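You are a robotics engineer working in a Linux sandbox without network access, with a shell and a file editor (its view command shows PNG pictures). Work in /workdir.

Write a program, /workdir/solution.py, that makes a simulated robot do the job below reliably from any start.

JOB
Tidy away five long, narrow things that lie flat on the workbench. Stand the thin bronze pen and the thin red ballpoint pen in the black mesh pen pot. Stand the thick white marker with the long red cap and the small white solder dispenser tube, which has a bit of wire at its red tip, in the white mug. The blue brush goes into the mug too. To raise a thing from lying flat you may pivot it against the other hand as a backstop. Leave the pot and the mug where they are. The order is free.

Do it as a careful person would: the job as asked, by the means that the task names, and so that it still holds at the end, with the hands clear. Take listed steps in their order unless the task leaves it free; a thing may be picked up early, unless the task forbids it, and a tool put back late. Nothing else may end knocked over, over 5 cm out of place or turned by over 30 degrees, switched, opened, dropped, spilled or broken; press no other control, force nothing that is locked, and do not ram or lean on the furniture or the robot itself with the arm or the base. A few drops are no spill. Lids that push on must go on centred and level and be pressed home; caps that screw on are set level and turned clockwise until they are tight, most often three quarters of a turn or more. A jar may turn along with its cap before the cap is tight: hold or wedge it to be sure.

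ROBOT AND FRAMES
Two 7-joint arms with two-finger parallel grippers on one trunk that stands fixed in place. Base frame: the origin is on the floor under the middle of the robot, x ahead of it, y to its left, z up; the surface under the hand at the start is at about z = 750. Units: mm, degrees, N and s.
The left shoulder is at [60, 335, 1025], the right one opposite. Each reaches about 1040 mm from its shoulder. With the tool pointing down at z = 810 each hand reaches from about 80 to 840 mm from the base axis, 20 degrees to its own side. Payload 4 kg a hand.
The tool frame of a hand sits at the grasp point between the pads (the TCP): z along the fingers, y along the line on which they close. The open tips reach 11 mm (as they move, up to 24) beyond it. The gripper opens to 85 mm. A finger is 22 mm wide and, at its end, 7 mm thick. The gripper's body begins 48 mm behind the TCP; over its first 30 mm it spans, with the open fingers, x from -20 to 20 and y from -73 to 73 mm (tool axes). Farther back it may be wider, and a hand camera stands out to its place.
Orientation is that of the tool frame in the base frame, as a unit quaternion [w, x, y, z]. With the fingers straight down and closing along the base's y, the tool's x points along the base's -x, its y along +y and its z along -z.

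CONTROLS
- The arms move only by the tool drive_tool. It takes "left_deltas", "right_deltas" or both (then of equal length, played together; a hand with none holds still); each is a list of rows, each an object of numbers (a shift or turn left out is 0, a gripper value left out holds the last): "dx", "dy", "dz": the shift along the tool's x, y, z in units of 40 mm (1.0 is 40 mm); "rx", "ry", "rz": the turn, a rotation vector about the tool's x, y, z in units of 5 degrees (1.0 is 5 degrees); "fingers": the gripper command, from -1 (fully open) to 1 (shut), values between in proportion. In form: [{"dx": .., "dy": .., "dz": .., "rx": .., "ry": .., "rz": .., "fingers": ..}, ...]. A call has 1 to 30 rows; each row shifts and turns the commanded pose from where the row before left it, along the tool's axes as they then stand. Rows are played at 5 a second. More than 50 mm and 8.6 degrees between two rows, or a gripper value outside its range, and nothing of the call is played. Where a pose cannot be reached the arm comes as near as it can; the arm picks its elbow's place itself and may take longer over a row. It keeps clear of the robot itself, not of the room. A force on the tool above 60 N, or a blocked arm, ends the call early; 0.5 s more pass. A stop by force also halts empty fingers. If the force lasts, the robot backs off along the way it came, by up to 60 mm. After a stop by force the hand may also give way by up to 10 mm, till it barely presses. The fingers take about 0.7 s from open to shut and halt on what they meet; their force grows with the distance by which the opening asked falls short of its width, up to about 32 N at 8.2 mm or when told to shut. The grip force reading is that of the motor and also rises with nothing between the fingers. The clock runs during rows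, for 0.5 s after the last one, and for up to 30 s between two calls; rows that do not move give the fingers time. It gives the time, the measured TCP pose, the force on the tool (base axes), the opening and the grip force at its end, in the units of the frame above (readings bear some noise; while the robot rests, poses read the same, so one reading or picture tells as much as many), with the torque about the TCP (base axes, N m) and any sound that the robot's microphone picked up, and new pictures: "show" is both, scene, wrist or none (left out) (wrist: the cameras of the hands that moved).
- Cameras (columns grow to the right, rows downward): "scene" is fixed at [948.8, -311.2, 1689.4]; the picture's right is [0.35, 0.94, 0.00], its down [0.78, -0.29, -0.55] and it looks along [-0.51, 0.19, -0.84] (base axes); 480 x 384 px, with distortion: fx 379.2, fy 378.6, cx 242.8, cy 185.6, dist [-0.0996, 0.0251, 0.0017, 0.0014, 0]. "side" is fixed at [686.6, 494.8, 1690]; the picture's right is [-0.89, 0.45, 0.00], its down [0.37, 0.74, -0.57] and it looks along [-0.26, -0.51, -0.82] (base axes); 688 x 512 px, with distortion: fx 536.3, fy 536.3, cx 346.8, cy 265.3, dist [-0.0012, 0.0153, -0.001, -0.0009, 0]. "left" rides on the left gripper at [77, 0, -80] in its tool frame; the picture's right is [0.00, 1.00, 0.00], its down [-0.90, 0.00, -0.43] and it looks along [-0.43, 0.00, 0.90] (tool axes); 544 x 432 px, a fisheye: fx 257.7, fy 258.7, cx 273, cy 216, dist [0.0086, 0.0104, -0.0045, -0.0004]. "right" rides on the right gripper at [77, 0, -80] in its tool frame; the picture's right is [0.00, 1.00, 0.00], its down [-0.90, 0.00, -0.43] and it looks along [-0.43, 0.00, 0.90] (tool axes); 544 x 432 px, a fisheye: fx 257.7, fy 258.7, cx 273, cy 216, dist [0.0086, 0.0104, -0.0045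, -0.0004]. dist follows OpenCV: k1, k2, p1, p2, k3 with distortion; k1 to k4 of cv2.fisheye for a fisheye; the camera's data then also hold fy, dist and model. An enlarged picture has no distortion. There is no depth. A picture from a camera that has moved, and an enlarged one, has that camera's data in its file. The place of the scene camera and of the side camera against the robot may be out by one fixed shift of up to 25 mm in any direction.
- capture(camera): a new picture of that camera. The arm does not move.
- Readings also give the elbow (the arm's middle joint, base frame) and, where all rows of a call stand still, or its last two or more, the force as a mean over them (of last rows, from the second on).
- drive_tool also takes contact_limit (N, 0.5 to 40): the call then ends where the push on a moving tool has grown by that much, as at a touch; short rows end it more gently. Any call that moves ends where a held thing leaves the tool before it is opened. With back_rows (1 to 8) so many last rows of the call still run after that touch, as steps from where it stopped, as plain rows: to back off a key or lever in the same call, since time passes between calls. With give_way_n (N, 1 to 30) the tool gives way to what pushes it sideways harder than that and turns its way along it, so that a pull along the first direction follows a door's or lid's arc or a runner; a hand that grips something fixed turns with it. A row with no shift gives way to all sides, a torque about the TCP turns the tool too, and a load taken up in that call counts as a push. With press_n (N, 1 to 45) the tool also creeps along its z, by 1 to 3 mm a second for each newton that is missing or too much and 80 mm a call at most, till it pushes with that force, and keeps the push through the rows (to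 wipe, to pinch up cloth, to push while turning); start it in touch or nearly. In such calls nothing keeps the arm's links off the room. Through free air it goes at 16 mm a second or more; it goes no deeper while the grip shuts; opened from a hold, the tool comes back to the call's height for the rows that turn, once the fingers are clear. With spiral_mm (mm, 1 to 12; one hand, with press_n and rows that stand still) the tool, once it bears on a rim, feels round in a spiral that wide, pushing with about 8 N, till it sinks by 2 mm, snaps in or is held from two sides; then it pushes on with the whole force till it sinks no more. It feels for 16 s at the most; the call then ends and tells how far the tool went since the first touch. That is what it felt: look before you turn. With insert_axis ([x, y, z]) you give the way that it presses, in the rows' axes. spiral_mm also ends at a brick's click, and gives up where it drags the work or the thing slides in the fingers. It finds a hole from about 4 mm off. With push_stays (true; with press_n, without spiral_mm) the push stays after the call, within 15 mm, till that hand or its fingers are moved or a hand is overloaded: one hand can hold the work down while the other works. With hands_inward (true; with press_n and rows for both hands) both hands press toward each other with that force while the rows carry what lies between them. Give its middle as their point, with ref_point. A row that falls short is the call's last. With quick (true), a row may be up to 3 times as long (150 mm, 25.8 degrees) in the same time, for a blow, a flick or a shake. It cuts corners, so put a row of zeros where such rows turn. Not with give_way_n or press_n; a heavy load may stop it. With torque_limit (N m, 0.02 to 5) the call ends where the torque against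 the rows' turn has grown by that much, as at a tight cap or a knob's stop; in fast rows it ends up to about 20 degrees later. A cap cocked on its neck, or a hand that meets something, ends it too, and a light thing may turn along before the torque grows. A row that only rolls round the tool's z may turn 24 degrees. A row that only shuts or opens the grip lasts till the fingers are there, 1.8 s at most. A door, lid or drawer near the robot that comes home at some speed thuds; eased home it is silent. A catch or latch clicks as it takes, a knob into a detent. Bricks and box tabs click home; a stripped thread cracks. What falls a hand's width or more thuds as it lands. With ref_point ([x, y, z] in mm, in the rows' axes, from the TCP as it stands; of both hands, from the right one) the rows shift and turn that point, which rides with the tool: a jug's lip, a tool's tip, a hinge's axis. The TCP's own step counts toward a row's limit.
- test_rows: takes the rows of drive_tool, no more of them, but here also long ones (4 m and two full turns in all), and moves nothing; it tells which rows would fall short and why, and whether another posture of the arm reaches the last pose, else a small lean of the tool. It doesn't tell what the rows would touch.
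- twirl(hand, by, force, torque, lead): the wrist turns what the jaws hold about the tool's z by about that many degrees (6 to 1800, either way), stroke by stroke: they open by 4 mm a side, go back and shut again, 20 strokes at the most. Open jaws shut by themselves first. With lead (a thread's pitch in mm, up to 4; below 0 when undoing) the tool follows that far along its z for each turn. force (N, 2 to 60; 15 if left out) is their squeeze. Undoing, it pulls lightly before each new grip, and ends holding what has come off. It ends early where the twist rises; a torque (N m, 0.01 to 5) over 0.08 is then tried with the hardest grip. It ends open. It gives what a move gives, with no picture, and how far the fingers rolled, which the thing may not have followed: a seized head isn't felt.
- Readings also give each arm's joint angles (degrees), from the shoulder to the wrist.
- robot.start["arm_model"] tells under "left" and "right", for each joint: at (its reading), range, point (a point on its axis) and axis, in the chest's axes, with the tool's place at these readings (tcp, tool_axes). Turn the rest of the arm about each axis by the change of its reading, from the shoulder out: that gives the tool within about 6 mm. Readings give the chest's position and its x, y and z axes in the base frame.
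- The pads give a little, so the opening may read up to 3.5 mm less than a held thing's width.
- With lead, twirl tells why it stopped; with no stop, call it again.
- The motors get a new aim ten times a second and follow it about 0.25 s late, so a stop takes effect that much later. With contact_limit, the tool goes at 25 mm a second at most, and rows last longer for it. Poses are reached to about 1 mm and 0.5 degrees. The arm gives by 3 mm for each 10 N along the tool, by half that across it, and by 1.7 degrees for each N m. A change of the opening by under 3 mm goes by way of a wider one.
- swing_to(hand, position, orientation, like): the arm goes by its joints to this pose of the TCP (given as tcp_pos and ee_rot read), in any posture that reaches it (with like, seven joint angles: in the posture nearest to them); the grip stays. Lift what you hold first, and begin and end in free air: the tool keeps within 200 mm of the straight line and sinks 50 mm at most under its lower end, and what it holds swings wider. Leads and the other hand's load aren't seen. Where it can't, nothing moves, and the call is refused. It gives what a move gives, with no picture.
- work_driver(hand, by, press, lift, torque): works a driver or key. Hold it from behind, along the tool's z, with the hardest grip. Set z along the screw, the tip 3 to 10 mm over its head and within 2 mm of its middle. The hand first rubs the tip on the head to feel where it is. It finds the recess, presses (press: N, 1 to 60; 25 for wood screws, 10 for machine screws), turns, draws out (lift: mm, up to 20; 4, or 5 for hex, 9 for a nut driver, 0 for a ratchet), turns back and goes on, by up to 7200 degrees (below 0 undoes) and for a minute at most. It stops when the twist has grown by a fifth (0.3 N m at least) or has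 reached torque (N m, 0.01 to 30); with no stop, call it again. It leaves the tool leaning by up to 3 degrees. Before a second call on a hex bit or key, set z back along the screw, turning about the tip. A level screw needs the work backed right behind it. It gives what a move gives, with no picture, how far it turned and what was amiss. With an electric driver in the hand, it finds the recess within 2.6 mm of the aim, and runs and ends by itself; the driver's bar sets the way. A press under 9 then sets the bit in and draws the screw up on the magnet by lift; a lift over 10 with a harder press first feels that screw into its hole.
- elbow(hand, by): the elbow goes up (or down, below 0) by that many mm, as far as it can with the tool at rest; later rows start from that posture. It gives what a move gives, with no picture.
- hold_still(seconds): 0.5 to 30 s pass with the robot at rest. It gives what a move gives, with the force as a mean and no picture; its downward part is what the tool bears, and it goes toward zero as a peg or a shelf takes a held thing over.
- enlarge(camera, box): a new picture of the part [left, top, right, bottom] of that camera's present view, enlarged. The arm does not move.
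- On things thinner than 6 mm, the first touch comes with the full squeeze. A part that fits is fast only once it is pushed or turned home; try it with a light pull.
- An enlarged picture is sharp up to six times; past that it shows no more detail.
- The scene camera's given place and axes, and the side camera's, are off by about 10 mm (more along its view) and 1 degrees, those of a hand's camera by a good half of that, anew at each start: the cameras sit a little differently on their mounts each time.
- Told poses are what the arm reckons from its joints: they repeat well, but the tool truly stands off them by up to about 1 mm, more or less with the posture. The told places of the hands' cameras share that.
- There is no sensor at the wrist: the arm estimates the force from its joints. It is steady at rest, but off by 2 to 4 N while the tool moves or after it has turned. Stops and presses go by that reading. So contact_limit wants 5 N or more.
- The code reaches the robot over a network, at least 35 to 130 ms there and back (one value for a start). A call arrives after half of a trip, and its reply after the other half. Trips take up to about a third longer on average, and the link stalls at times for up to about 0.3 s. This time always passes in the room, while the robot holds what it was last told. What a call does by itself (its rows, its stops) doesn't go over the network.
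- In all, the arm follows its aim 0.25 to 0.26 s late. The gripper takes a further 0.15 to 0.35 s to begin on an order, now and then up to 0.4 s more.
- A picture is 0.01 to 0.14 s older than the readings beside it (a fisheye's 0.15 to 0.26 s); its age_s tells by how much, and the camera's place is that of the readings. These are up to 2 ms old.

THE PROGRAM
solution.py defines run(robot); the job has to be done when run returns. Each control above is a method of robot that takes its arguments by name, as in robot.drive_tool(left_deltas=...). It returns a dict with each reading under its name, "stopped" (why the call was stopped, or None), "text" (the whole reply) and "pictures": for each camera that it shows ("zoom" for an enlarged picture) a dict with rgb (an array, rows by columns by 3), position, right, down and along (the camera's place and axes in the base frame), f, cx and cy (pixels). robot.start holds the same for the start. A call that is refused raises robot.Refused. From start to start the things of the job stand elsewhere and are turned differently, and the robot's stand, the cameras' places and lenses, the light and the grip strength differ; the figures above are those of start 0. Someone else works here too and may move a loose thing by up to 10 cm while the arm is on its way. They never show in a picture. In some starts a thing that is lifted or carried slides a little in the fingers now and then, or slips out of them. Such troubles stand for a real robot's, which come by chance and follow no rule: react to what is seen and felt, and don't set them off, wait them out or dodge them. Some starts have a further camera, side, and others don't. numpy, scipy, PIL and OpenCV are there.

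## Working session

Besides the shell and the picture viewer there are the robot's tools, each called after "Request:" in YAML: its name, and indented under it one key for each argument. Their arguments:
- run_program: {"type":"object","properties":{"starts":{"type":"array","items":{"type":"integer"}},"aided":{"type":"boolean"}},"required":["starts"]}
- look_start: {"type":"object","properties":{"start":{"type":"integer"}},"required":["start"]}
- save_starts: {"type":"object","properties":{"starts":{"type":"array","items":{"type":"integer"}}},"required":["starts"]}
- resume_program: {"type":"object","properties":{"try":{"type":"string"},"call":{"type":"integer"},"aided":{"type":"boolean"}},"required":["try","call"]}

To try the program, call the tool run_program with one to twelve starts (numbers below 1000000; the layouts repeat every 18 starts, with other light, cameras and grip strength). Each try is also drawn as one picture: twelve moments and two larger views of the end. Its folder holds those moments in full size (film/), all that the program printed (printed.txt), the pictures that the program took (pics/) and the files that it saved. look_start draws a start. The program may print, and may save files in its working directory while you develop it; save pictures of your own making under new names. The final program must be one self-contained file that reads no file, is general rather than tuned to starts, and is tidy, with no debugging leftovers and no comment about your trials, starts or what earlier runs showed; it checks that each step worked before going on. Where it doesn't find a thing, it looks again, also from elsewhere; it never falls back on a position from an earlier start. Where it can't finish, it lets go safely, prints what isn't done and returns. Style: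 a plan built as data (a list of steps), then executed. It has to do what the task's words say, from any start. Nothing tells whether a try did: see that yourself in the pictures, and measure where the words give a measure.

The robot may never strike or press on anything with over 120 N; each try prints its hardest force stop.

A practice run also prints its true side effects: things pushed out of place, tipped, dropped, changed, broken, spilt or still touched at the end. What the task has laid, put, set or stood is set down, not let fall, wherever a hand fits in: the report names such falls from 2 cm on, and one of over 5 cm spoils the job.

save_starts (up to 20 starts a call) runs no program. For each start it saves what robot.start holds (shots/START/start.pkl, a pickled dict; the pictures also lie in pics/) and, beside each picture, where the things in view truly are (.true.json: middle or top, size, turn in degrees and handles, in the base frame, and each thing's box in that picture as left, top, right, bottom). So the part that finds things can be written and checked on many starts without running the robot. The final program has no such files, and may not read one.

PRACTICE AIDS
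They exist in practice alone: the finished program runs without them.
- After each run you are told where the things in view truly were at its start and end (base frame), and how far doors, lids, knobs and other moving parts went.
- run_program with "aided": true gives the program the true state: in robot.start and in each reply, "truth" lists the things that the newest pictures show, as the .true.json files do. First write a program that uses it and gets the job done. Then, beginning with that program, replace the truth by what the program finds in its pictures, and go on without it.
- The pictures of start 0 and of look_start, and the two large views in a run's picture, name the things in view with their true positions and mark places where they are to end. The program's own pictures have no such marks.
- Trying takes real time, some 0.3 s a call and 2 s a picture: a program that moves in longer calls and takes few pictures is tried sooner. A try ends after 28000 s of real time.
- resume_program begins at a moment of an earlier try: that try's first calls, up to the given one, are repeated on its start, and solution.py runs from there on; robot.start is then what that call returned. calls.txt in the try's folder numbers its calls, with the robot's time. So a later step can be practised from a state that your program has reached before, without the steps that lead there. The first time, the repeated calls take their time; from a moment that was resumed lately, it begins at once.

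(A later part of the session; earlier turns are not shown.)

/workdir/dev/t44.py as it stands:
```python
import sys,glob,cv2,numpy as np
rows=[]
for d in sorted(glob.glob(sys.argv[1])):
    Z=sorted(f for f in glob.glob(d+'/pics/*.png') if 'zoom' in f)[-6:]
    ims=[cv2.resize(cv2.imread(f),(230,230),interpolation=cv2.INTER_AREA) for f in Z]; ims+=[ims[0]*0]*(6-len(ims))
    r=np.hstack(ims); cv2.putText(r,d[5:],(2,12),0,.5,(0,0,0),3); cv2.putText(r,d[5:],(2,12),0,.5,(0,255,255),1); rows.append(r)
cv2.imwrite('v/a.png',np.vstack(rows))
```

```bash
cd /workdir; cp solution.py solution_v8.py; rm -rf src_v8; cp -r src src_v8; diff solution_v7.py solution.py | grep '^>' | cut -c1-170
```

```text
> # The brush may also lie on its back, or on its side, where the bristles are in the way of a grip at its head.
> # The back comes first, as the blue part of it could pass for a whole brush on its side.
> ROLLED = [replace(KINDS["brush"], height=4, slope=0, evident=(0.4, 0.3),
>                   parts=((-70, -15, 13, "blue"), (-15, 28, 8, "blue"), (32, 66, 12, "bristle"))),
>           replace(KINDS["brush"], width=10, height=6.5, slope=0, grips=(-42, -50), body=(-70, 12), evident=(0.43, 0.3),
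>                   parts=((-70, -15, 8, "blue"), (-15, 26, 6, "blue"), (26, 70, 5, "blue")))]
> def fit_across(views, kind, cup, centre):
>     """The likeness and the place of a thing that lies across a cup's rim."""
>     middle = centre + (BENCH + CUPS[cup].rim + kind.height) * UP
> 
>     def across(along, aside, azimuth, rise, slope):
>         axis = unit(heading(azimuth) + np.tan(np.radians(kind.slope + slope))[..., None] * UP)
>         return Thing(kind, middle + along[..., None] * axis + aside[..., None] * heading(azimuth + 90) + rise[..., None] * UP, axis)
> 
>     def score(*guess):
>         return likeness(views, across(*guess))
> 
>     guesses = np.array(list(product(range(-30, 31, 15), range(-33, 34, 3), range(0, 360, 4), [0], [0])), float)
>     guesses = distinct_best(guesses, score(*guesses.T), (20, 9, 12, 1, 1), 3)
>     value, best = max((climb(score, guess, (8, 2, 2.5, 3, 3)) for guess in guesses), key=itemgetter(0))
>     return value, across(*best)
> 
> 
>         self.first_things = {}  # name -> Thing, where those views showed it
>         if not self.first_views:
>             self.first_views, self.first_things = views, dict(self.things)
>         self.sights = []
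>         at a look-alike that was there all along, or if it should be in a cup; less where there was nothing like it."""
>         before = likeness(self.first_views, thing) if self.first_views else score
>         look_alike = before > 0.6 * score and np.linalg.norm(self.first_things.get(thing.name, thing).centre - thing.centre) > 120
>         demand = 1.35 if look_alike else 1.15 if thing.name in self.inside else 0.7 if before < score / 3 else 1
>         return score > demand * thing.kind.evident[0]
>     """The pose with the pads' lower corner beside a place on a lying thing, or by `offset` to one side:
>     just over the bench, or a little under a thing that lies across a rim."""
>     depth = thing.kind.height + place * np.sin(np.radians(thing.kind.slope)) + (4 if thing.centre[2] > BENCH + 40 else -0.8)
>     corner = thing.at(place) - depth * UP
>         """Look into a cup from three sides, and note how its things stand; a `lost` thing may have fallen in or onto it."""
>         if lost:
>             kinds = [kind for kind in (KINDS[lost], *ROLLED) if kind.name == lost]
>             score, thing = max((fit_across(views, kind, cup, world.cups[cup]) for kind in kinds), key=itemgetter(0))
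>             if score > 0.42:
>                 world.things[lost], lost = thing, None
>                 views = [view.without(thing) for view in views]
>         """Grip a thing where it is."""
>         """Turn the thing that has just been gripped upright and lower it to the cup's floor, in a free lane.
>         Where lane after lane ends a little early, the thing reaches farther than it is thought to."""
>             deep_enough = BENCH + CUPS[cup].floor + 15 + 8 * min(len(blocked), 2)
>             down = hands.feel_down(hand, end, deep_enough - end.to_base(self.hold.foot)[2])
```

Request:
run_program:
  starts: [168,169,170,171,172,173,174,175,176,177,178,179]

```text
start 168: the program ran to its end; ended at 646 s after 349 calls; force stops 0; side effects: none; picture: runs/029_start168/film.png
truly, at the start (base frame, mm): bronze pen middle [713.0, -430.0, 755.0], turned -43.0 degrees; pen pot middle [456.0, 55.0, 799.0], turned 87.0 degrees; pen middle [357.0, 125.0, 755.0], turned 111.0 degrees; antistatic brush middle [597.0, 103.0, 756.0], turned 92.0 degrees; mug middle [446.0, -138.0, 799.0], turned -99.0 degrees; marker pen middle [363.0, 331.0, 759.0], turned 74.0 degrees; solder wire dispenser middle [498.0, 140.0, 758.0], turned -90.0 degrees; leather desk pad middle [524.0, -138.0, 751.0], turned -179.0 degrees; blue hook-up wire middle [513.0, -284.0, 782.0]; red hook-up wire middle [518.0, -286.0, 784.0]; black hook-up wire middle [520.0, -287.0, 781.0]; debug adapter middle [566.0, -213.0, 766.0], turned 180.0 degrees; orange hook-up wire middle [525.0, -288.0, 778.0]; black test probe middle [460.0, -267.0, 756.0], turned -85.0 degrees; ribbon cable middle [564.0, -237.0, 766.0], turned to -0.0 degrees (shut 0.0, open 80.0);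 teal hook-up wire middle [528.0, -289.0, 775.0]
truly, at the end (base frame, mm): bronze pen middle [549.0, 14.0, 819.0], turned 46.0 degrees; pen pot middle [540.0, 31.0, 799.0], turned 93.0 degrees; pen middle [553.0, 45.0, 820.0], turned 46.0 degrees; antistatic brush middle [416.0, -127.0, 828.0], turned -151.0 degrees; mug middle [446.0, -138.0, 799.0], turned -98.0 degrees; marker pen middle [462.0, -115.0, 827.0], turned 176.0 degrees; solder wire dispenser middle [438.0, -140.0, 820.0], turned 160.0 degrees; probe needle seven middle [417.0, -491.0, 789.0], slid to -0.0 (shut 0.0, open 12.0); probe needle six middle [433.0, -495.0, 790.0], slid to -0.0 (shut 0.0, open 12.0); red test lead middle [402.0, -626.0, 759.0]; probe needle five middle [441.0, -494.0, 789.0], slid to -0.0 (shut 0.0, open 12.0); probe needle three middle [470.0, -506.0, 790.0], slid to 0.0 (shut 0.0, open 4.0); needle post seven middle [431.0, -454.0, 787.0], turned to 0.0 degrees (shut 0.0, open 25.0); test lead clip middle [486.0, -515.0, 797.0], turned 176.0 degrees; needle post six middle [445.0, -455.0, 787.0], turned to 0.0 degrees (shut 0.0, open 25.0); probe needle two middle [488.0, -506.0, 790.0], slid to 0.0 (shut 0.0, open 4.0)
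truly, parts that move: ribbon cable turns from 0 (shut) to 80 (open) degrees: -0 at the start, -0.2 to -0 on the way, 0 at the end; needle post one turns from 0 (shut) to 9 (open) degrees: 0 at the start, 0 to 0 on the way, 0 at the end; ribbon cable turns from 0 (shut) to 80 (open) degrees: 0.1 at the start, 0.1 to 0.2 on the way, 0.2 at the end; ribbon cable turns from 0 (shut) to 80 (open) degrees: -0.1 at the start, -0.1 to -0.1 on the way, -0.1 at the end; ribbon cable turns from 0 (shut) to 80 (open) degrees: -0.2 at the start, -0.2 to -0.2 on the way, -0.2 at the end; ribbon cable turns from 0 (shut) to 80 (open) degrees: -0 at the start, -0 to -0 on the way, -0 at the end; ribbon cable turns from 0 (shut) to 80 (open) degrees: -0 at the start, -0 to -0 on the way, 0 at the end; ribbon cable turns from 0 (shut) to 80 (open) degrees: 0 at the start, 0 to 0 on the way, 0 at the end
Trying again: the pot is not where it was
Done: the marker stands in the mug.
Done: the brush stands in the mug.
Done: the solder tube stands in the mug.
Done: the red pen stands in the pot.
Done: the bronze pen stands in the pot.

start 169: the program ran to its end; ended at 552 s after 296 calls; force stops 0; side effects: none; picture: runs/029_start169/film.png
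truly, at the start (base frame, mm): bronze pen middle [663.0, -430.0, 755.0], turned -43.0 degrees; pen pot middle [390.0, 59.0, 799.0], turned 36.0 degrees; pen middle [300.0, 106.0, 755.0], turned -98.0 degrees; antistatic brush middle [535.0, 468.0, 756.0], turned 77.0 degrees; mug middle [450.0, -79.0, 799.0], turned -174.0 degrees; marker pen middle [350.0, 282.0, 759.0], turned -136.0 degrees; solder wire dispenser middle [448.0, 140.0, 758.0], turned -90.0 degrees; soldering iron cord middle [671.0, 262.0, 757.0]; leather desk pad middle [474.0, -138.0, 751.0], turned -179.0 degrees; blue hook-up wire middle [463.0, -284.0, 782.0]; red hook-up wire middle [468.0, -286.0, 784.0]; black hook-up wire middle [470.0, -287.0, 781.0]; cartridge fuse middle [595.0, 100.0, 753.0], turned -11.0 degrees; black test probe middle [410.0, -267.0, 756.0], turned -85.0 degrees; debug adapter middle [516.0, -213.0, 766.0], turned 180.0 degrees; orange hook-up wire middle [475.0, -288.0, 778.0]
truly, at the end (base frame, mm): bronze pen middle [393.0, 68.0, 809.0], turned 176.0 degrees; pen pot middle [391.0, 59.0, 799.0], turned 36.0 degrees; pen middle [411.0, 49.0, 822.0], turned -22.0 degrees; antistatic brush middle [446.0, -81.0, 823.0], turned 53.0 degrees; mug middle [450.0, -79.0, 799.0], turned -174.0 degrees; marker pen middle [454.0, -89.0, 827.0], turned 134.0 degrees; solder wire dispenser middle [467.0, -78.0, 821.0], turned 170.0 degrees; probe needle seven middle [367.0, -491.0, 789.0], slid to -0.0 (shut 0.0, open 12.0); probe needle six middle [383.0, -495.0, 790.0], slid to -0.0 (shut 0.0, open 12.0); probe needle five middle [391.0, -494.0, 789.0], slid to -0.0 (shut 0.0, open 12.0); red test lead middle [352.0, -626.0, 759.0]; test lead clip middle [436.0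, -515.0, 797.0], turned 176.0 degrees; probe needle three middle [420.0, -506.0, 790.0], slid to 0.0 (shut 0.0, open 4.0); needle post seven middle [381.0, -454.0, 787.0], turned to 0.0 degrees (shut 0.0, open 25.0); needle post six middle [395.0, -455.0, 787.0], turned to 0.0 degrees (shut 0.0, open 25.0); needle post five middle [409.0, -456.0, 787.0], turned to 0.0 degrees (shut 0.0, open 25.0)
truly, parts that move: ribbon cable turns from 0 (shut) to 80 (open) degrees: -0 at the start, -0 to -0 on the way, 0 at the end; ribbon cable turns from 0 (shut) to 80 (open) degrees: -0.2 at the start, -0.2 to -0.2 on the way, -0.2 at the end; ribbon cable turns from 0 (shut) to 80 (open) degrees: 0.1 at the start, 0.1 to 0.2 on the way, 0.2 at the end; ribbon cable turns from 0 (shut) to 80 (open) degrees: -0.1 at the start, -0.1 to -0.1 on the way, -0.1 at the end; ribbon cable turns from 0 (shut) to 80 (open) degrees: -0 at the start, -0 to -0 on the way, -0 at the end; ribbon cable turns from 0 (shut) to 80 (open) degrees: -0 at the start, -0 to -0 on the way, 0 at the end; ribbon cable turns from 0 (shut) to 80 (open) degrees: 0 at the start, 0 to 0 on the way, 0 at the end; ribbon cable turns from 0 (shut) to 80 (open) degrees: 0 at the start, 0 to 0 on the way, 0 at the end
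Done: the marker stands in the mug.
Done: the brush stands in the mug.
Done: the solder tube stands in the mug.
Done: the red pen stands in the pot.
Done: the bronze pen stands in the pot.

start 170: the program ran to its end; ended at 810 s after 432 calls; force stops 0; side effects: none; picture: runs/029_start170/film.png
truly, at the start (base frame, mm): bronze pen middle [713.0, -430.0, 755.0], turned -43.0 degrees; pen pot middle [498.0, 21.0, 799.0], turned 6.0 degrees; pen middle [375.0, 60.0, 755.0], turned -90.0 degrees; antistatic brush middle [536.0, 460.0, 756.0], turned 20.0 degrees; mug middle [439.0, -144.0, 799.0], turned -21.0 degrees; marker pen middle [393.0, 341.0, 759.0], turned 43.0 degrees; solder wire dispenser middle [498.0, 140.0, 758.0], turned -90.0 degrees; leather desk pad middle [524.0, -138.0, 751.0], turned -179.0 degrees; debug adapter middle [566.0, -213.0, 766.0], turned 180.0 degrees; blue hook-up wire middle [513.0, -284.0, 782.0]; red hook-up wire middle [518.0, -286.0, 784.0]; black hook-up wire middle [520.0, -287.0, 781.0]; ribbon cable middle [564.0, -237.0, 766.0], turned to -0.0 degrees (shut 0.0, open 80.0); orange hook-up wire middle [525.0, -288.0, 778.0]; ribbon cable middle [564.0, -254.0, 768.0], turned to 0.0 degrees (shut 0.0, open 80.0); black test probe middle [460.0, -267.0, 756.0], turned -85.0 degrees
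truly, at the end (base frame, mm): bronze pen middle [507.0, 20.0, 810.0], turned 110.0 degrees; pen pot middle [499.0, 20.0, 799.0], turned 7.0 degrees; pen middle [499.0, 27.0, 814.0], turned 60.0 degrees; antistatic brush middle [397.0, -144.0, 824.0], turned 53.0 degrees; mug middle [439.0, -144.0, 799.0], turned -21.0 degrees; marker pen middle [420.0, -151.0, 823.0], turned -124.0 degrees; solder wire dispenser middle [404.0, -153.0, 820.0], turned 155.0 degrees; probe needle seven middle [417.0, -491.0, 789.0], slid to 0.0 (shut 0.0, open 12.0); probe needle six middle [433.0, -495.0, 790.0], slid to 0.0 (shut 0.0, open 12.0); red test lead middle [402.0, -626.0, 759.0]; probe needle five middle [441.0, -494.0, 789.0], slid to 0.0 (shut 0.0, open 12.0); probe needle three middle [470.0, -506.0, 790.0], slid to 0.0 (shut 0.0, open 4.0); needle post seven middle [431.0, -454.0, 787.0], turned to 0.0 degrees (shut 0.0, open 25.0); test lead clip middle [486.0, -515.0, 797.0], turned 176.0 degrees; needle post six middle [445.0, -455.0, 787.0], turned to 0.0 degrees (shut 0.0, open 25.0); probe needle two middle [488.0, -506.0, 790.0], slid to 0.0 (shut 0.0, open 4.0)
truly, parts that move: ribbon cable turns from 0 (shut) to 80 (open) degrees: -0 at the start, -0 to -0 on the way, 0 at the end; ribbon cable turns from 0 (shut) to 80 (open) degrees: 0 at the start, 0 to 0 on the way, 0 at the end; ribbon cable turns from 0 (shut) to 80 (open) degrees: 0.1 at the start, 0.1 to 0.2 on the way, 0.2 at the end; needle post one turns from 0 (shut) to 9 (open) degrees: 0 at the start, 0 to 0 on the way, 0 at the end; ribbon cable turns from 0 (shut) to 80 (open) degrees: -0.1 at the start, -0.1 to -0.1 on the way, -0.1 at the end; ribbon cable turns from 0 (shut) to 80 (open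) degrees: -0.2 at the start, -0.2 to -0.2 on the way, -0.2 at the end; ribbon cable turns from 0 (shut) to 80 (open) degrees: -0 at the start, -0 to -0 on the way, -0 at the end; ribbon cable turns from 0 (shut) to 80 (open) degrees: 0 at the start, -2.6 to 0 on the way, -2.6 at the end
Trying again: the right hand did not get there: stopped in row 2 (right hand): the held thing left the tool; the commanded pose is now the measured one
Trying again: the right hand did not get there: stopped in row 12 (right hand): the held thing left the tool; the commanded pose is now the measured one
Done: the marker stands in the mug.
Done: the brush stands in the mug.
Done: the solder tube stands in the mug.
Done: the red pen stands in the pot.
Done: the bronze pen stands in the pot.

start 171: the program ran to its end; ended at 559 s after 314 calls; force stops 0; side effects: none; picture: runs/029_start171/film.png
truly, at the start (base frame, mm): bronze pen middle [713.0, -480.0, 755.0], turned -43.0 degrees; pen pot middle [712.0, -118.0, 799.0], turned -96.0 degrees; pen middle [387.0, -39.0, 755.0], turned -9.0 degrees; antistatic brush middle [568.0, 365.0, 756.0], turned 37.0 degrees; mug middle [493.0, -176.0, 799.0], turned 175.0 degrees; marker pen middle [440.0, 194.0, 759.0], turned 73.0 degrees; solder wire dispenser middle [498.0, 90.0, 758.0], turned -90.0 degrees; red hook-up wire middle [518.0, -336.0, 784.0]; blue hook-up wire middle [513.0, -334.0, 782.0]; leather desk pad middle [524.0, -188.0, 751.0], turned -179.0 degrees; black hook-up wire middle [520.0, -337.0, 781.0]; orange hook-up wire middle [525.0, -338.0, 778.0]; debug adapter middle [566.0, -263.0, 766.0], turned 180.0 degrees; black test probe middle [460.0, -317.0, 756.0], turned -85.0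 degrees; teal hook-up wire middle [528.0, -339.0, 775.0]; red test probe middle [431.0, -330.0, 756.0], turned -87.0 degrees
truly, at the end (base frame, mm): bronze pen middle [722.0, -120.0, 812.0], turned 87.0 degrees; pen pot middle [712.0, -118.0, 799.0], turned -96.0 degrees; pen middle [729.0, -133.0, 822.0], turned -41.0 degrees; antistatic brush middle [506.0, -187.0, 820.0], turned 84.0 degrees; mug middle [493.0, -176.0, 799.0], turned 175.0 degrees; marker pen middle [525.0, -182.0, 826.0], turned -26.0 degrees; solder wire dispenser middle [494.0, -192.0, 819.0], turned 156.0 degrees; probe needle seven middle [417.0, -541.0, 789.0], slid to -0.0 (shut 0.0, open 12.0); probe needle six middle [433.0, -545.0, 790.0], slid to -0.0 (shut 0.0, open 12.0); probe needle five middle [441.0, -544.0, 789.0], slid to -0.0 (shut 0.0, open 12.0); needle post seven middle [431.0, -504.0, 787.0], turned to 0.0 degrees (shut 0.0, open 25.0); needle post six middle [445.0, -505.0, 787.0], turned to 0.0 degrees (shut 0.0, open 25.0); probe needle three middle [470.0, -556.0, 790.0], slid to 0.0 (shut 0.0, open 4.0); test lead clip middle [486.0, -565.0, 797.0], turned 176.0 degrees; red test lead middle [402.0, -676.0, 759.0]; needle post five middle [459.0, -506.0, 787.0], turned to 0.0 degrees (shut 0.0, open 25.0)
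truly, parts that move: ribbon cable turns from 0 (shut) to 80 (open) degrees: 0.1 at the start, 0.1 to 0.2 on the way, 0.2 at the end; ribbon cable turns from 0 (shut) to 80 (open) degrees: -0.1 at the start, -0.1 to -0.1 on the way, -0.1 at the end; ribbon cable turns from 0 (shut) to 80 (open) degrees: -0 at the start, -0 to -0 on the way, -0 at the end; ribbon cable turns from 0 (shut) to 80 (open) degrees: -0.2 at the start, -0.2 to -0.2 on the way, -0.2 at the end; ribbon cable turns from 0 (shut) to 80 (open) degrees: 0 at the start, 0 to 0 on the way, 0 at the end; ribbon cable turns from 0 (shut) to 80 (open) degrees: -0 at the start, -0 to -0 on the way, -0 at the end; ribbon cable turns from 0 (shut) to 80 (open) degrees: 0 at the start, 0 to 0 on the way, 0 at the end; probe needle seven slides from 0 (shut) to 12 (open) mm: -0 at the start, -0 to -0 on the way, -0 at the end
Done: the marker stands in the mug.
Done: the brush stands in the mug.
Done: the solder tube stands in the mug.
Done: the red pen stands in the pot.
Done: the bronze pen stands in the pot.

start 172: the program ran to its end; ended at 565 s after 301 calls; force stops 0; side effects: none; picture: runs/029_start172/film.png
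truly, at the start (base frame, mm): bronze pen middle [763.0, -430.0, 755.0], turned -43.0 degrees; pen pot middle [559.0, 53.0, 799.0], turned -43.0 degrees; pen middle [425.0, 60.0, 755.0], turned -90.0 degrees; antistatic brush middle [617.0, 469.0, 756.0], turned 113.0 degrees; mug middle [516.0, -136.0, 799.0], turned -65.0 degrees; marker pen middle [420.0, 326.0, 759.0], turned 93.0 degrees; solder wire dispenser middle [548.0, 140.0, 758.0], turned -90.0 degrees; leather desk pad middle [574.0, -138.0, 751.0], turned -179.0 degrees; blue hook-up wire middle [563.0, -284.0, 782.0]; red hook-up wire middle [568.0, -286.0, 784.0]; black test probe middle [510.0, -267.0, 756.0], turned -85.0 degrees; black hook-up wire middle [570.0, -287.0, 781.0]; red test probe middle [481.0, -280.0, 756.0], turned -87.0 degrees; orange hook-up wire middle [575.0, -288.0, 778.0]; debug adapter middle [616.0, -213.0, 766.0], turned 180.0 degrees; teal hook-up wire middle [578.0, -289.0, 775.0]
truly, at the end (base frame, mm): bronze pen middle [580.0, 51.0, 819.0], turned 104.0 degrees; pen pot middle [559.0, 53.0, 799.0], turned -43.0 degrees; pen middle [554.0, 73.0, 821.0], turned 111.0 degrees; antistatic brush middle [510.0, -142.0, 818.0], turned -127.0 degrees; mug middle [516.0, -136.0, 799.0], turned -65.0 degrees; marker pen middle [497.0, -122.0, 820.0], turned -132.0 degrees; solder wire dispenser middle [498.0, -140.0, 819.0], turned 171.0 degrees; probe needle seven middle [467.0, -491.0, 789.0], slid to -0.0 (shut 0.0, open 12.0); red test lead middle [452.0, -626.0, 759.0]; probe needle six middle [483.0, -495.0, 790.0], slid to -0.0 (shut 0.0, open 12.0); space key middle [315.0, -792.0, 763.0], slid to -0.0 (shut 0.0, open 2.0); probe needle five middle [491.0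, -494.0, 789.0], slid to -0.0 (shut 0.0, open 12.0); altgr key middle [259.0, -800.0, 763.0], slid to -0.0 (shut 0.0, open 2.0); menu key middle [240.0, -802.0, 763.0], slid to -0.0 (shut 0.0, open 2.0); alt key middle [374.0, -784.0, 763.0], slid to -0.0 (shut 0.0, open 2.0); n key middle [304.0, -814.0, 765.0], slid to -0.0 (shut 0.0, open 2.0)
truly, parts that move: needle post one turns from 0 (shut) to 9 (open) degrees: 0 at the start, 0 to 0 on the way, 0 at the end; needle post two turns from 0 (shut) to 25 (open) degrees: 0 at the start, 0 to 0 on the way, 0 at the end; needle post three turns from 0 (shut) to 25 (open) degrees: 0 at the start, 0 to 0 on the way, 0 at the end; probe needle four slides from 0 (shut) to 12 (open) mm: 0 at the start, 0 to 0 on the way, 0 at the end; ribbon cable turns from 0 (shut) to 80 (open) degrees: -0 at the start, -0 to -0 on the way, -0 at the end; ribbon cable turns from 0 (shut) to 80 (open) degrees: 0 at the start, 0 to 0 on the way, 0 at the end; ribbon cable turns from 0 (shut) to 80 (open) degrees: 0 at the start, 0 to 0 on the way, 0 at the end; needle post seven turns from 0 (shut) to 25 (open) degrees: 0 at the start, 0 to 0 on the way, 0 at the end
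Done: the marker stands in the mug.
Done: the brush stands in the mug.
Done: the solder tube stands in the mug.
Done: the red pen stands in the pot.
Done: the bronze pen stands in the pot.

start 173: the program ran to its end; ended at 637 s after 360 calls; force stops 0; side effects: none; picture: runs/029_start173/film.png
truly, at the start (base frame, mm): bronze pen middle [714.0, -430.0, 755.0], turned -43.0 degrees; pen pot middle [478.0, 51.0, 799.0], turned 78.0 degrees; pen middle [342.0, 16.0, 755.0], turned -81.0 degrees; antistatic brush middle [531.0, 322.0, 756.0], turned 2.0 degrees; mug middle [436.0, -110.0, 799.0], turned -106.0 degrees; marker pen middle [383.0, 256.0, 759.0], turned -114.0 degrees; solder wire dispenser middle [498.0, 140.0, 758.0], turned -90.0 degrees; red hook-up wire middle [518.0, -286.0, 784.0]; blue hook-up wire middle [513.0, -283.0, 782.0]; black hook-up wire middle [520.0, -286.0, 781.0]; orange hook-up wire middle [525.0, -288.0, 778.0]; black test probe middle [460.0, -267.0, 756.0], turned -85.0 degrees; teal hook-up wire middle [528.0, -289.0, 775.0]; red test probe middle [431.0, -280.0, 756.0], turned -87.0 degrees; leather desk pad middle [525.0, -138.0, 751.0], turned -179.0 degrees; debug adapter middle [566.0, -212.0, 766.0], turned -180.0 degrees
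truly, at the end (base frame, mm): bronze pen middle [452.0, 63.0, 819.0], turned 61.0 degrees; pen pot middle [478.0, 51.0, 799.0], turned 78.0 degrees; pen middle [490.0, 66.0, 820.0], turned 57.0 degrees; antistatic brush middle [462.0, -96.0, 818.0], turned 28.0 degrees; mug middle [436.0, -110.0, 799.0], turned -106.0 degrees; marker pen middle [444.0, -83.0, 821.0], turned 32.0 degrees; solder wire dispenser middle [462.0, -84.0, 819.0], turned -44.0 degrees; probe needle seven middle [418.0, -491.0, 789.0], slid to -0.0 (shut 0.0, open 12.0); probe needle six middle [433.0, -495.0, 790.0], slid to -0.0 (shut 0.0, open 12.0); red test lead middle [402.0, -625.0, 759.0]; probe needle five middle [442.0, -494.0, 789.0], slid to -0.0 (shut 0.0, open 12.0); probe needle three middle [470.0, -506.0, 790.0], slid to 0.0 (shut 0.0, open 4.0); needle post seven middle [431.0, -454.0, 787.0], turned to 0.0 degrees (shut 0.0, open 25.0); test lead clip middle [486.0, -514.0, 797.0], turned 176.0 degrees; needle post six middle [445.0, -455.0, 787.0], turned to 0.0 degrees (shut 0.0, open 25.0); probe needle two middle [488.0, -506.0, 790.0], slid to 0.0 (shut 0.0, open 4.0)
truly, parts that move: needle point two turns from 0 (shut) to -6 (open) degrees: 0.2 at the start, 0.2 to 0.2 on the way, 0.2 at the end; needle post one turns from 0 (shut) to 9 (open) degrees: 0 at the start, 0 to 0 on the way, 0 at the end; ribbon cable turns from 0 (shut) to 80 (open) degrees: 0.1 at the start, 0.1 to 0.2 on the way, 0.2 at the end; ribbon cable turns from 0 (shut) to 80 (open) degrees: -0.1 at the start, -0.1 to -0.1 on the way, -0.1 at the end; ribbon cable turns from 0 (shut) to 80 (open) degrees: -0.2 at the start, -0.2 to -0.2 on the way, -0.2 at the end; ribbon cable turns from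 0 (shut) to 80 (open) degrees: -0 at the start, -0 to -0 on the way, -0 at the end; ribbon cable turns from 0 (shut) to 80 (open) degrees: -0 at the start, -0 to -0 on the way, 0 at the end; ribbon cable turns from 0 (shut) to 80 (open) degrees: 0 at the start, 0 to 0 on the way, 0 at the end
Done: the marker stands in the mug.
Done: the brush stands in the mug.
Done: the solder tube stands in the mug.
Done: the red pen stands in the pot.
Done: the bronze pen stands in the pot.

start 174: the program ran to its end; ended at 663 s after 351 calls; force stops 0; side effects: none; picture: runs/029_start174/film.png
truly, at the start (base frame, mm): bronze pen middle [763.0, -430.0, 755.0], turned -43.0 degrees; pen pot middle [576.0, 51.0, 799.0], turned -38.0 degrees; pen middle [425.0, 38.0, 755.0], turned 131.0 degrees; antistatic brush middle [523.0, 446.0, 756.0], turned -117.0 degrees; mug middle [652.0, -77.0, 799.0], turned 16.0 degrees; marker pen middle [440.0, 230.0, 759.0], turned -90.0 degrees; solder wire dispenser middle [548.0, 140.0, 758.0], turned -90.0 degrees; blue hook-up wire middle [563.0, -284.0, 782.0]; red hook-up wire middle [568.0, -286.0, 784.0]; black test probe middle [510.0, -267.0, 756.0], turned -85.0 degrees; leather desk pad middle [574.0, -138.0, 751.0], turned -179.0 degrees; red test probe middle [481.0, -280.0, 756.0], turned -87.0 degrees; black hook-up wire middle [570.0, -287.0, 781.0]; orange hook-up wire middle [575.0, -288.0, 778.0]; debug adapter middle [616.0, -213.0, 766.0], turned 180.0 degrees; ribbon cable middle [614.0, -237.0, 766.0], turned to -0.0 degrees (shut 0.0, open 80.0)
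truly, at the end (base frame, mm): bronze pen middle [637.0, 75.0, 811.0], turned 24.0 degrees; pen pot middle [635.0, 81.0, 799.0], turned -36.0 degrees; pen middle [630.0, 61.0, 821.0], turned -104.0 degrees; antistatic brush middle [642.0, -101.0, 819.0], turned -115.0 degrees; mug middle [652.0, -77.0, 799.0], turned 16.0 degrees; marker pen middle [613.0, -82.0, 826.0], turned -101.0 degrees; solder wire dispenser middle [626.0, -104.0, 819.0], turned -175.0 degrees; probe needle seven middle [467.0, -491.0, 789.0], slid to -0.0 (shut 0.0, open 12.0); red test lead middle [452.0, -626.0, 759.0]; probe needle six middle [483.0, -495.0, 790.0], slid to -0.0 (shut 0.0, open 12.0); space key middle [315.0, -792.0, 763.0], slid to -0.0 (shut 0.0, open 2.0); probe needle five middle [491.0, -494.0, 789.0], slid to -0.0 (shut 0.0, open 12.0); altgr key middle [259.0, -800.0, 763.0], slid to -0.0 (shut 0.0, open 2.0); menu key middle [240.0, -802.0, 763.0], slid to -0.0 (shut 0.0, open 2.0); alt key middle [374.0, -784.0, 763.0], slid to -0.0 (shut 0.0, open 2.0); n key middle [304.0, -814.0, 765.0], slid to -0.0 (shut 0.0, open 2.0)
truly, parts that move: ribbon cable turns from 0 (shut) to 80 (open) degrees: -0 at the start, -0.2 to -0 on the way, -0.2 at the end; needle post one turns from 0 (shut) to 9 (open) degrees: 0 at the start, 0 to 0 on the way, 0 at the end; needle post two turns from 0 (shut) to 25 (open) degrees: 0 at the start, 0 to 0 on the way, 0 at the end; needle post three turns from 0 (shut) to 25 (open) degrees: 0 at the start, 0 to 0 on the way, 0 at the end; probe needle four slides from 0 (shut) to 12 (open) mm: 0 at the start, 0 to 0 on the way, 0 at the end; ribbon cable turns from 0 (shut) to 80 (open) degrees: -0 at the start, -0 to -0 on the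 way, -0 at the end; ribbon cable turns from 0 (shut) to 80 (open) degrees: 0 at the start, 0 to 0 on the way, 0 at the end; needle post seven turns from 0 (shut) to 25 (open) degrees: 0 at the start, 0 to 0 on the way, 0 at the end
Trying again: the pot is not where it was
Done: the marker stands in the mug.
Done: the brush stands in the mug.
Done: the solder tube stands in the mug.
Done: the red pen stands in the pot.
Done: the bronze pen stands in the pot.

start 175: the program ran to its end; ended at 684 s after 377 calls; force stops 0; side effects: none; picture: runs/029_start175/film.png
truly, at the start (base frame, mm): bronze pen middle [713.0, -430.0, 755.0], turned -43.0 degrees; pen pot middle [534.0, 55.0, 799.0], turned -89.0 degrees; pen middle [391.0, 45.0, 755.0], turned -28.0 degrees; antistatic brush middle [563.0, 433.0, 756.0], turned -8.0 degrees; mug middle [473.0, -149.0, 799.0], turned 86.0 degrees; marker pen middle [383.0, 320.0, 759.0], turned -31.0 degrees; solder wire dispenser middle [498.0, 140.0, 758.0], turned -90.0 degrees; soldering iron cord middle [721.0, 262.0, 757.0]; cartridge fuse middle [645.0, 100.0, 753.0], turned -11.0 degrees; soldering iron middle [828.0, 360.0, 794.0], turned -90.0 degrees; leather desk pad middle [524.0, -138.0, 751.0], turned -179.0 degrees; fume extractor switch middle [853.0, 437.0, 883.0], turned to -12.0 degrees (shut -12.0, open 12.0); red test probe middle [431.0, -280.0, 756.0], turned -87.0 degrees; black test probe middle [460.0, -267.0, 756.0], turned -85.0 degrees; blue hook-up wire middle [513.0, -284.0, 782.0]; red hook-up wire middle [518.0, -286.0, 784.0]
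truly, at the end (base frame, mm): bronze pen middle [555.0, 61.0, 819.0], turned 136.0 degrees; pen pot middle [534.0, 55.0, 799.0], turned -89.0 degrees; pen middle [524.0, 72.0, 821.0], turned 126.0 degrees; antistatic brush middle [446.0, -176.0, 826.0], turned 80.0 degrees; mug middle [473.0, -149.0, 799.0], turned 86.0 degrees; marker pen middle [472.0, -177.0, 821.0], turned -130.0 degrees; solder wire dispenser middle [454.0, -181.0, 820.0], turned 156.0 degrees; probe needle seven middle [417.0, -491.0, 789.0], slid to -0.0 (shut 0.0, open 12.0); probe needle six middle [433.0, -495.0, 790.0], slid to -0.0 (shut 0.0, open 12.0); red test lead middle [402.0, -626.0, 759.0]; probe needle five middle [441.0, -494.0, 789.0], slid to -0.0 (shut 0.0, open 12.0); probe needle three middle [470.0, -506.0, 790.0], slid to 0.0 (shut 0.0, open 4.0); needle post seven middle [431.0, -454.0, 787.0], turned to 0.0 degrees (shut 0.0, open 25.0); test lead clip middle [486.0, -515.0, 797.0], turned 176.0 degrees; needle post six middle [445.0, -455.0, 787.0], turned to 0.0 degrees (shut 0.0, open 25.0); probe needle two middle [488.0, -506.0, 790.0], slid to 0.0 (shut 0.0, open 4.0)
truly, parts that move: fume extractor switch turns from -12 (shut) to 12 (open) degrees: -12 at the start, -12 to -12 on the way, -12 at the end; needle post one turns from 0 (shut) to 9 (open) degrees: 0 at the start, 0 to 0 on the way, 0 at the end; ribbon cable turns from 0 (shut) to 80 (open) degrees: 0.1 at the start, 0.1 to 0.2 on the way, 0.2 at the end; ribbon cable turns from 0 (shut) to 80 (open) degrees: -0.1 at the start, -0.1 to -0.1 on the way, -0.1 at the end; ribbon cable turns from 0 (shut) to 80 (open) degrees: -0.2 at the start, -0.2 to -0.2 on the way, -0.2 at the end; ribbon cable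 turns from 0 (shut) to 80 (open) degrees: -0 at the start, -0 to -0 on the way, -0 at the end; ribbon cable turns from 0 (shut) to 80 (open) degrees: -0 at the start, -0 to -0 on the way, -0 at the end; ribbon cable turns from 0 (shut) to 80 (open) degrees: 0 at the start, 0 to 0 on the way, 0 at the end
Trying again: the red pen is not where it was
Done: the marker stands in the mug.
Done: the brush stands in the mug.
Done: the solder tube stands in the mug.
Done: the red pen stands in the pot.
Done: the bronze pen stands in the pot.

start 176: the program ran to its end; ended at 520 s after 296 calls; force stops 0; side effects: none; picture: runs/029_start176/film.png
truly, at the start (base frame, mm): bronze pen middle [663.0, -430.0, 755.0], turned -43.0 degrees; pen pot middle [526.0, 33.0, 799.0], turned 87.0 degrees; pen middle [366.0, 103.0, 755.0], turned 5.0 degrees; antistatic brush middle [427.0, 376.0, 756.0], turned -116.0 degrees; mug middle [433.0, -99.0, 799.0], turned -137.0 degrees; marker pen middle [320.0, 318.0, 759.0], turned 64.0 degrees; solder wire dispenser middle [448.0, 140.0, 758.0], turned -90.0 degrees; leather desk pad middle [474.0, -138.0, 751.0], turned -179.0 degrees; debug adapter middle [516.0, -213.0, 766.0], turned 180.0 degrees; red hook-up wire middle [468.0, -286.0, 784.0]; blue hook-up wire middle [463.0, -284.0, 782.0]; black hook-up wire middle [470.0, -287.0, 781.0]; orange hook-up wire middle [475.0, -288.0, 778.0]; ribbon cable middle [514.0, -254.0, 768.0], turned to 0.0 degrees (shut 0.0, open 80.0); teal hook-up wire middle [478.0, -289.0, 775.0]; ribbon cable middle [522.0, -276.0, 772.0], turned to 0.0 degrees (shut 0.0, open 80.0)
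truly, at the end (base frame, mm): bronze pen middle [522.0, 35.0, 809.0], turned 105.0 degrees; pen pot middle [525.0, 34.0, 799.0], turned 87.0 degrees; pen middle [509.0, 17.0, 822.0], turned -124.0 degrees; antistatic brush middle [473.0, -83.0, 826.0], turned -119.0 degrees; mug middle [433.0, -99.0, 799.0], turned -137.0 degrees; marker pen middle [449.0, -79.0, 821.0], turned 43.0 degrees; solder wire dispenser middle [467.0, -77.0, 820.0], turned -40.0 degrees; probe needle seven middle [367.0, -491.0, 789.0], slid to -0.0 (shut 0.0, open 12.0); probe needle six middle [383.0, -495.0, 790.0], slid to -0.0 (shut 0.0, open 12.0); probe needle five middle [391.0, -494.0, 789.0], slid to -0.0 (shut 0.0, open 12.0); red test lead middle [352.0, -626.0, 759.0]; test lead clip middle [436.0, -515.0, 797.0], turned 176.0 degrees; probe needle three middle [420.0, -506.0, 790.0], slid to 0.0 (shut 0.0, open 4.0); needle post seven middle [381.0, -454.0, 787.0], turned to 0.0 degrees (shut 0.0, open 25.0); probe needle two middle [438.0, -506.0, 790.0], slid to 0.0 (shut 0.0, open 4.0); needle post six middle [395.0, -455.0, 787.0], turned to 0.0 degrees (shut 0.0, open 25.0)
truly, parts that move: ribbon cable turns from 0 (shut) to 80 (open) degrees: 0 at the start, 0 to 0 on the way, 0 at the end; ribbon cable turns from 0 (shut) to 80 (open) degrees: 0 at the start, 0 to 0 on the way, -0 at the end; ribbon cable turns from 0 (shut) to 80 (open) degrees: -0.2 at the start, -0.2 to -0.2 on the way, -0.2 at the end; ribbon cable turns from 0 (shut) to 80 (open) degrees: 0.1 at the start, 0.1 to 0.2 on the way, 0.2 at the end; ribbon cable turns from 0 (shut) to 80 (open) degrees: -0.1 at the start, -0.1 to -0.1 on the way, -0.1 at the end; ribbon cable turns from 0 (shut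) to 80 (open) degrees: -0 at the start, -0 to -0 on the way, 0 at the end; ribbon cable turns from 0 (shut) to 80 (open) degrees: -0 at the start, -0 to -0 on the way, 0 at the end; needle point one turns from 0 (shut) to -6 (open) degrees: 0.2 at the start, 0.2 to 0.2 on the way, 0.2 at the end
Done: the marker stands in the mug.
Done: the brush stands in the mug.
Done: the solder tube stands in the mug.
Done: the red pen stands in the pot.
Done: the bronze pen stands in the pot.

start 177: the program ran to its end; ended at 852 s after 430 calls; force stops 0; side effects: none; picture: runs/029_start177/film.png
truly, at the start (base frame, mm): bronze pen middle [763.0, -430.0, 755.0], turned -43.0 degrees; pen pot middle [769.0, -64.0, 799.0], turned 90.0 degrees; pen middle [443.0, 49.0, 755.0], turned -93.0 degrees; antistatic brush middle [425.0, 217.0, 756.0], turned -55.0 degrees; mug middle [478.0, -120.0, 799.0], turned -58.0 degrees; marker pen middle [446.0, 327.0, 759.0], turned -7.0 degrees; solder wire dispenser middle [548.0, 140.0, 758.0], turned -90.0 degrees; blue hook-up wire middle [563.0, -284.0, 782.0]; red hook-up wire middle [568.0, -286.0, 784.0]; leather desk pad middle [574.0, -138.0, 751.0], turned -179.0 degrees; black test probe middle [510.0, -267.0, 756.0], turned -85.0 degrees; black hook-up wire middle [570.0, -287.0, 781.0]; red test probe middle [481.0, -280.0, 756.0], turned -87.0 degrees; orange hook-up wire middle [575.0, -288.0, 778.0]; teal hook-up wire middle [578.0, -289.0, 775.0]; debug adapter middle [616.0, -213.0, 766.0], turned 180.0 degrees
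truly, at the end (base frame, mm): bronze pen middle [769.0, -70.0, 809.0], turned -130.0 degrees; pen pot middle [770.0, -65.0, 799.0], turned 89.0 degrees; pen middle [789.0, -67.0, 820.0], turned -1.0 degrees; antistatic brush middle [476.0, -84.0, 818.0], turned 26.0 degrees; mug middle [478.0, -120.0, 799.0], turned -58.0 degrees; marker pen middle [473.0, -115.0, 821.0], turned -109.0 degrees; solder wire dispenser middle [458.0, -125.0, 820.0], turned 171.0 degrees; probe needle seven middle [467.0, -491.0, 789.0], slid to -0.0 (shut 0.0, open 12.0); red test lead middle [452.0, -626.0, 759.0]; probe needle six middle [483.0, -495.0, 790.0], slid to -0.0 (shut 0.0, open 12.0); space key middle [315.0, -792.0, 763.0], slid to -0.0 (shut 0.0, open 2.0); probe needle five middle [491.0, -494.0, 789.0], slid to -0.0 (shut 0.0, open 12.0); altgr key middle [259.0, -800.0, 763.0], slid to -0.0 (shut 0.0, open 2.0); menu key middle [240.0, -802.0, 763.0], slid to -0.0 (shut 0.0, open 2.0); alt key middle [374.0, -784.0, 763.0], slid to -0.0 (shut 0.0, open 2.0); n key middle [304.0, -814.0, 765.0], slid to -0.0 (shut 0.0, open 2.0)
truly, parts that move: needle post one turns from 0 (shut) to 9 (open) degrees: 0 at the start, 0 to 0 on the way, 0 at the end; needle post two turns from 0 (shut) to 25 (open) degrees: 0 at the start, 0 to 0 on the way, 0 at the end; needle post three turns from 0 (shut) to 25 (open) degrees: 0 at the start, 0 to 0 on the way, 0 at the end; probe needle four slides from 0 (shut) to 12 (open) mm: 0 at the start, 0 to 0 on the way, 0 at the end; ribbon cable turns from 0 (shut) to 80 (open) degrees: -0 at the start, -0 to -0 on the way, 0 at the end; ribbon cable turns from 0 (shut) to 80 (open) degrees: 0 at the start, 0 to 0 on the way, 0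 at the end; needle post seven turns from 0 (shut) to 25 (open) degrees: 0 at the start, 0 to 0 on the way, 0 at the end; needle post six turns from 0 (shut) to 25 (open) degrees: 0 at the start, 0 to 0 on the way, 0 at the end
Trying again: the brush is not in the fingers
Done: the marker stands in the mug.
Done: the brush stands in the mug.
Done: the solder tube stands in the mug.
Done: the red pen stands in the pot.
Done: the bronze pen stands in the pot.

start 178: the program ran to its end; ended at 560 s after 309 calls; force stops 0; side effects: none; picture: runs/029_start178/film.png
truly, at the start (base frame, mm): bronze pen middle [713.0, -430.0, 755.0], turned -43.0 degrees; pen pot middle [563.0, 40.0, 799.0], turned 78.0 degrees; pen middle [375.0, 60.0, 755.0], turned -90.0 degrees; antistatic brush middle [546.0, 321.0, 756.0], turned 156.0 degrees; mug middle [435.0, -132.0, 799.0], turned -54.0 degrees; marker pen middle [351.0, 219.0, 759.0], turned -108.0 degrees; solder wire dispenser middle [498.0, 140.0, 758.0], turned -90.0 degrees; red hook-up wire middle [518.0, -286.0, 784.0]; blue hook-up wire middle [513.0, -284.0, 782.0]; black hook-up wire middle [520.0, -287.0, 781.0]; orange hook-up wire middle [525.0, -288.0, 778.0]; black test probe middle [460.0, -267.0, 756.0], turned -85.0 degrees; teal hook-up wire middle [528.0, -289.0, 775.0]; red test probe middle [431.0, -280.0, 756.0], turned -87.0 degrees; leather desk pad middle [524.0, -138.0, 751.0], turned -179.0 degrees; debug adapter middle [566.0, -213.0, 766.0], turned 180.0 degrees
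truly, at the end (base frame, mm): bronze pen middle [556.0, 41.0, 809.0], turned -144.0 degrees; pen pot middle [562.0, 40.0, 799.0], turned 78.0 degrees; pen middle [577.0, 55.0, 820.0], turned 45.0 degrees; antistatic brush middle [404.0, -124.0, 818.0], turned -117.0 degrees; mug middle [435.0, -132.0, 799.0], turned -54.0 degrees; marker pen middle [427.0, -128.0, 821.0], turned -123.0 degrees; solder wire dispenser middle [410.0, -134.0, 819.0], turned 154.0 degrees; probe needle seven middle [417.0, -491.0, 789.0], slid to -0.0 (shut 0.0, open 12.0); probe needle six middle [433.0, -495.0, 790.0], slid to -0.0 (shut 0.0, open 12.0); red test lead middle [402.0, -626.0, 759.0]; probe needle five middle [441.0, -494.0, 789.0], slid to -0.0 (shut 0.0, open 12.0); probe needle three middle [470.0, -506.0, 790.0], slid to 0.0 (shut 0.0, open 4.0); needle post seven middle [431.0, -454.0, 787.0], turned to 0.0 degrees (shut 0.0, open 25.0); test lead clip middle [486.0, -515.0, 797.0], turned 176.0 degrees; needle post six middle [445.0, -455.0, 787.0], turned to 0.0 degrees (shut 0.0, open 25.0); probe needle two middle [488.0, -506.0, 790.0], slid to 0.0 (shut 0.0, open 4.0)
truly, parts that move: needle point one turns from 0 (shut) to -6 (open) degrees: 0.2 at the start, 0.2 to 0.2 on the way, 0.2 at the end; ribbon cable turns from 0 (shut) to 80 (open) degrees: 0.1 at the start, 0.1 to 0.2 on the way, 0.2 at the end; ribbon cable turns from 0 (shut) to 80 (open) degrees: -0.1 at the start, -0.1 to -0.1 on the way, -0.1 at the end; needle post one turns from 0 (shut) to 9 (open) degrees: 0 at the start, 0 to 0 on the way, 0 at the end; ribbon cable turns from 0 (shut) to 80 (open) degrees: -0.2 at the start, -0.2 to -0.2 on the way, -0.2 at the end; ribbon cable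 turns from 0 (shut) to 80 (open) degrees: -0 at the start, -0 to -0 on the way, -0 at the end; ribbon cable turns from 0 (shut) to 80 (open) degrees: -0 at the start, -0 to -0 on the way, -0 at the end; ribbon cable turns from 0 (shut) to 80 (open) degrees: 0 at the start, 0 to 0 on the way, 0 at the end
Done: the marker stands in the mug.
Done: the brush stands in the mug.
Done: the solder tube stands in the mug.
Done: the red pen stands in the pot.
Done: the bronze pen stands in the pot.

start 179: the program ran to its end; ended at 722 s after 386 calls; force stops 0; side effects: none; picture: runs/029_start179/film.png
truly, at the start (base frame, mm): bronze pen middle [713.0, -480.0, 755.0], turned -43.0 degrees; pen pot middle [555.0, 4.0, 799.0], turned 133.0 degrees; pen middle [402.0, 20.0, 755.0], turned -12.0 degrees; antistatic brush middle [570.0, 402.0, 756.0], turned -110.0 degrees; mug middle [445.0, -121.0, 799.0], turned -8.0 degrees; marker pen middle [383.0, 253.0, 759.0], turned -3.0 degrees; solder wire dispenser middle [498.0, 90.0, 758.0], turned -90.0 degrees; soldering iron cord middle [721.0, 212.0, 757.0]; cartridge fuse middle [645.0, 50.0, 753.0], turned -11.0 degrees; cartridge fuse middle [645.0, 0.0, 753.0], turned -11.0 degrees; soldering iron middle [828.0, 310.0, 794.0], turned -90.0 degrees; rechargeable battery middle [750.0, 55.0, 760.0], turned 90.0 degrees; fume extractor switch middle [853.0, 387.0, 883.0], turned to -12.0 degrees (shut -12.0, open 12.0); sensor board middle [720.0, 420.0, 756.0], turned -96.0 degrees; rechargeable battery middle [750.0, 35.0, 760.0], turned 90.0 degrees; battery tray middle [750.0, 25.0, 754.0], turned 180.0 degrees
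truly, at the end (base frame, mm): bronze pen middle [567.0, -7.0, 819.0], turned 75.0 degrees; pen pot middle [555.0, 4.0, 799.0], turned 133.0 degrees; pen middle [567.0, 19.0, 820.0], turned 52.0 degrees; antistatic brush middle [405.0, -119.0, 818.0], turned -134.0 degrees; mug middle [445.0, -121.0, 799.0], turned -8.0 degrees; marker pen middle [425.0, -123.0, 822.0], turned -147.0 degrees; solder wire dispenser middle [409.0, -132.0, 819.0], turned 158.0 degrees; probe needle seven middle [417.0, -541.0, 789.0], slid to -0.0 (shut 0.0, open 12.0); probe needle six middle [433.0, -545.0, 790.0], slid to -0.0 (shut 0.0, open 12.0); probe needle five middle [441.0, -544.0, 789.0], slid to -0.0 (shut 0.0, open 12.0); needle post seven middle [431.0, -504.0, 787.0], turned to 0.0 degrees (shut 0.0, open 25.0); needle post six middle [445.0, -505.0, 787.0], turned to 0.0 degrees (shut 0.0, open 25.0); probe needle three middle [470.0, -556.0, 790.0], slid to 0.0 (shut 0.0, open 4.0); test lead clip middle [486.0, -565.0, 797.0], turned 176.0 degrees; red test lead middle [402.0, -676.0, 759.0]; needle post five middle [459.0, -506.0, 787.0], turned to 0.0 degrees (shut 0.0, open 25.0)
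truly, parts that move: fume extractor switch turns from -12 (shut) to 12 (open) degrees: -12 at the start, -12 to -12 on the way, -12 at the end; ribbon cable turns from 0 (shut) to 80 (open) degrees: 0.1 at the start, 0.1 to 0.2 on the way, 0.2 at the end; ribbon cable turns from 0 (shut) to 80 (open) degrees: -0.1 at the start, -0.1 to -0.1 on the way, -0.1 at the end; ribbon cable turns from 0 (shut) to 80 (open) degrees: -0 at the start, -0 to -0 on the way, -0 at the end; ribbon cable turns from 0 (shut) to 80 (open) degrees: -0.2 at the start, -0.2 to -0.2 on the way, -0.2 at the end; ribbon cable turns from 0 (shut) to 80 (open) degrees: 0 at the start, 0 to 0 on the way, -0 at the end; ribbon cable turns from 0 (shut) to 80 (open) degrees: -0 at the start, -0 to -0 on the way, 0 at the end; ribbon cable turns from 0 (shut) to 80 (open) degrees: 0 at the start, 0 to 0 on the way, 0 at the end
Done: the marker stands in the mug.
Done: the brush stands in the mug.
Not sure: the solder tube was let go in the mug, but could not be seen there.
Done: the red pen stands in the pot.
Done: the bronze pen stands in the pot.
```

```bash
cd /workdir; export OMP_NUM_THREADS=1; timeout 200 python dev/t44.py 'runs/029_*'; md5sum solution.py runs/029_start179/solution.py; grep -n -i -E 'truth|pickle|open\(|debug|trial|TODO' solution.py
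```

```text
20dcb0f1a6da467e45e1971e2bdb820f  solution.py
20dcb0f1a6da467e45e1971e2bdb820f  runs/029_start179/solution.py
```

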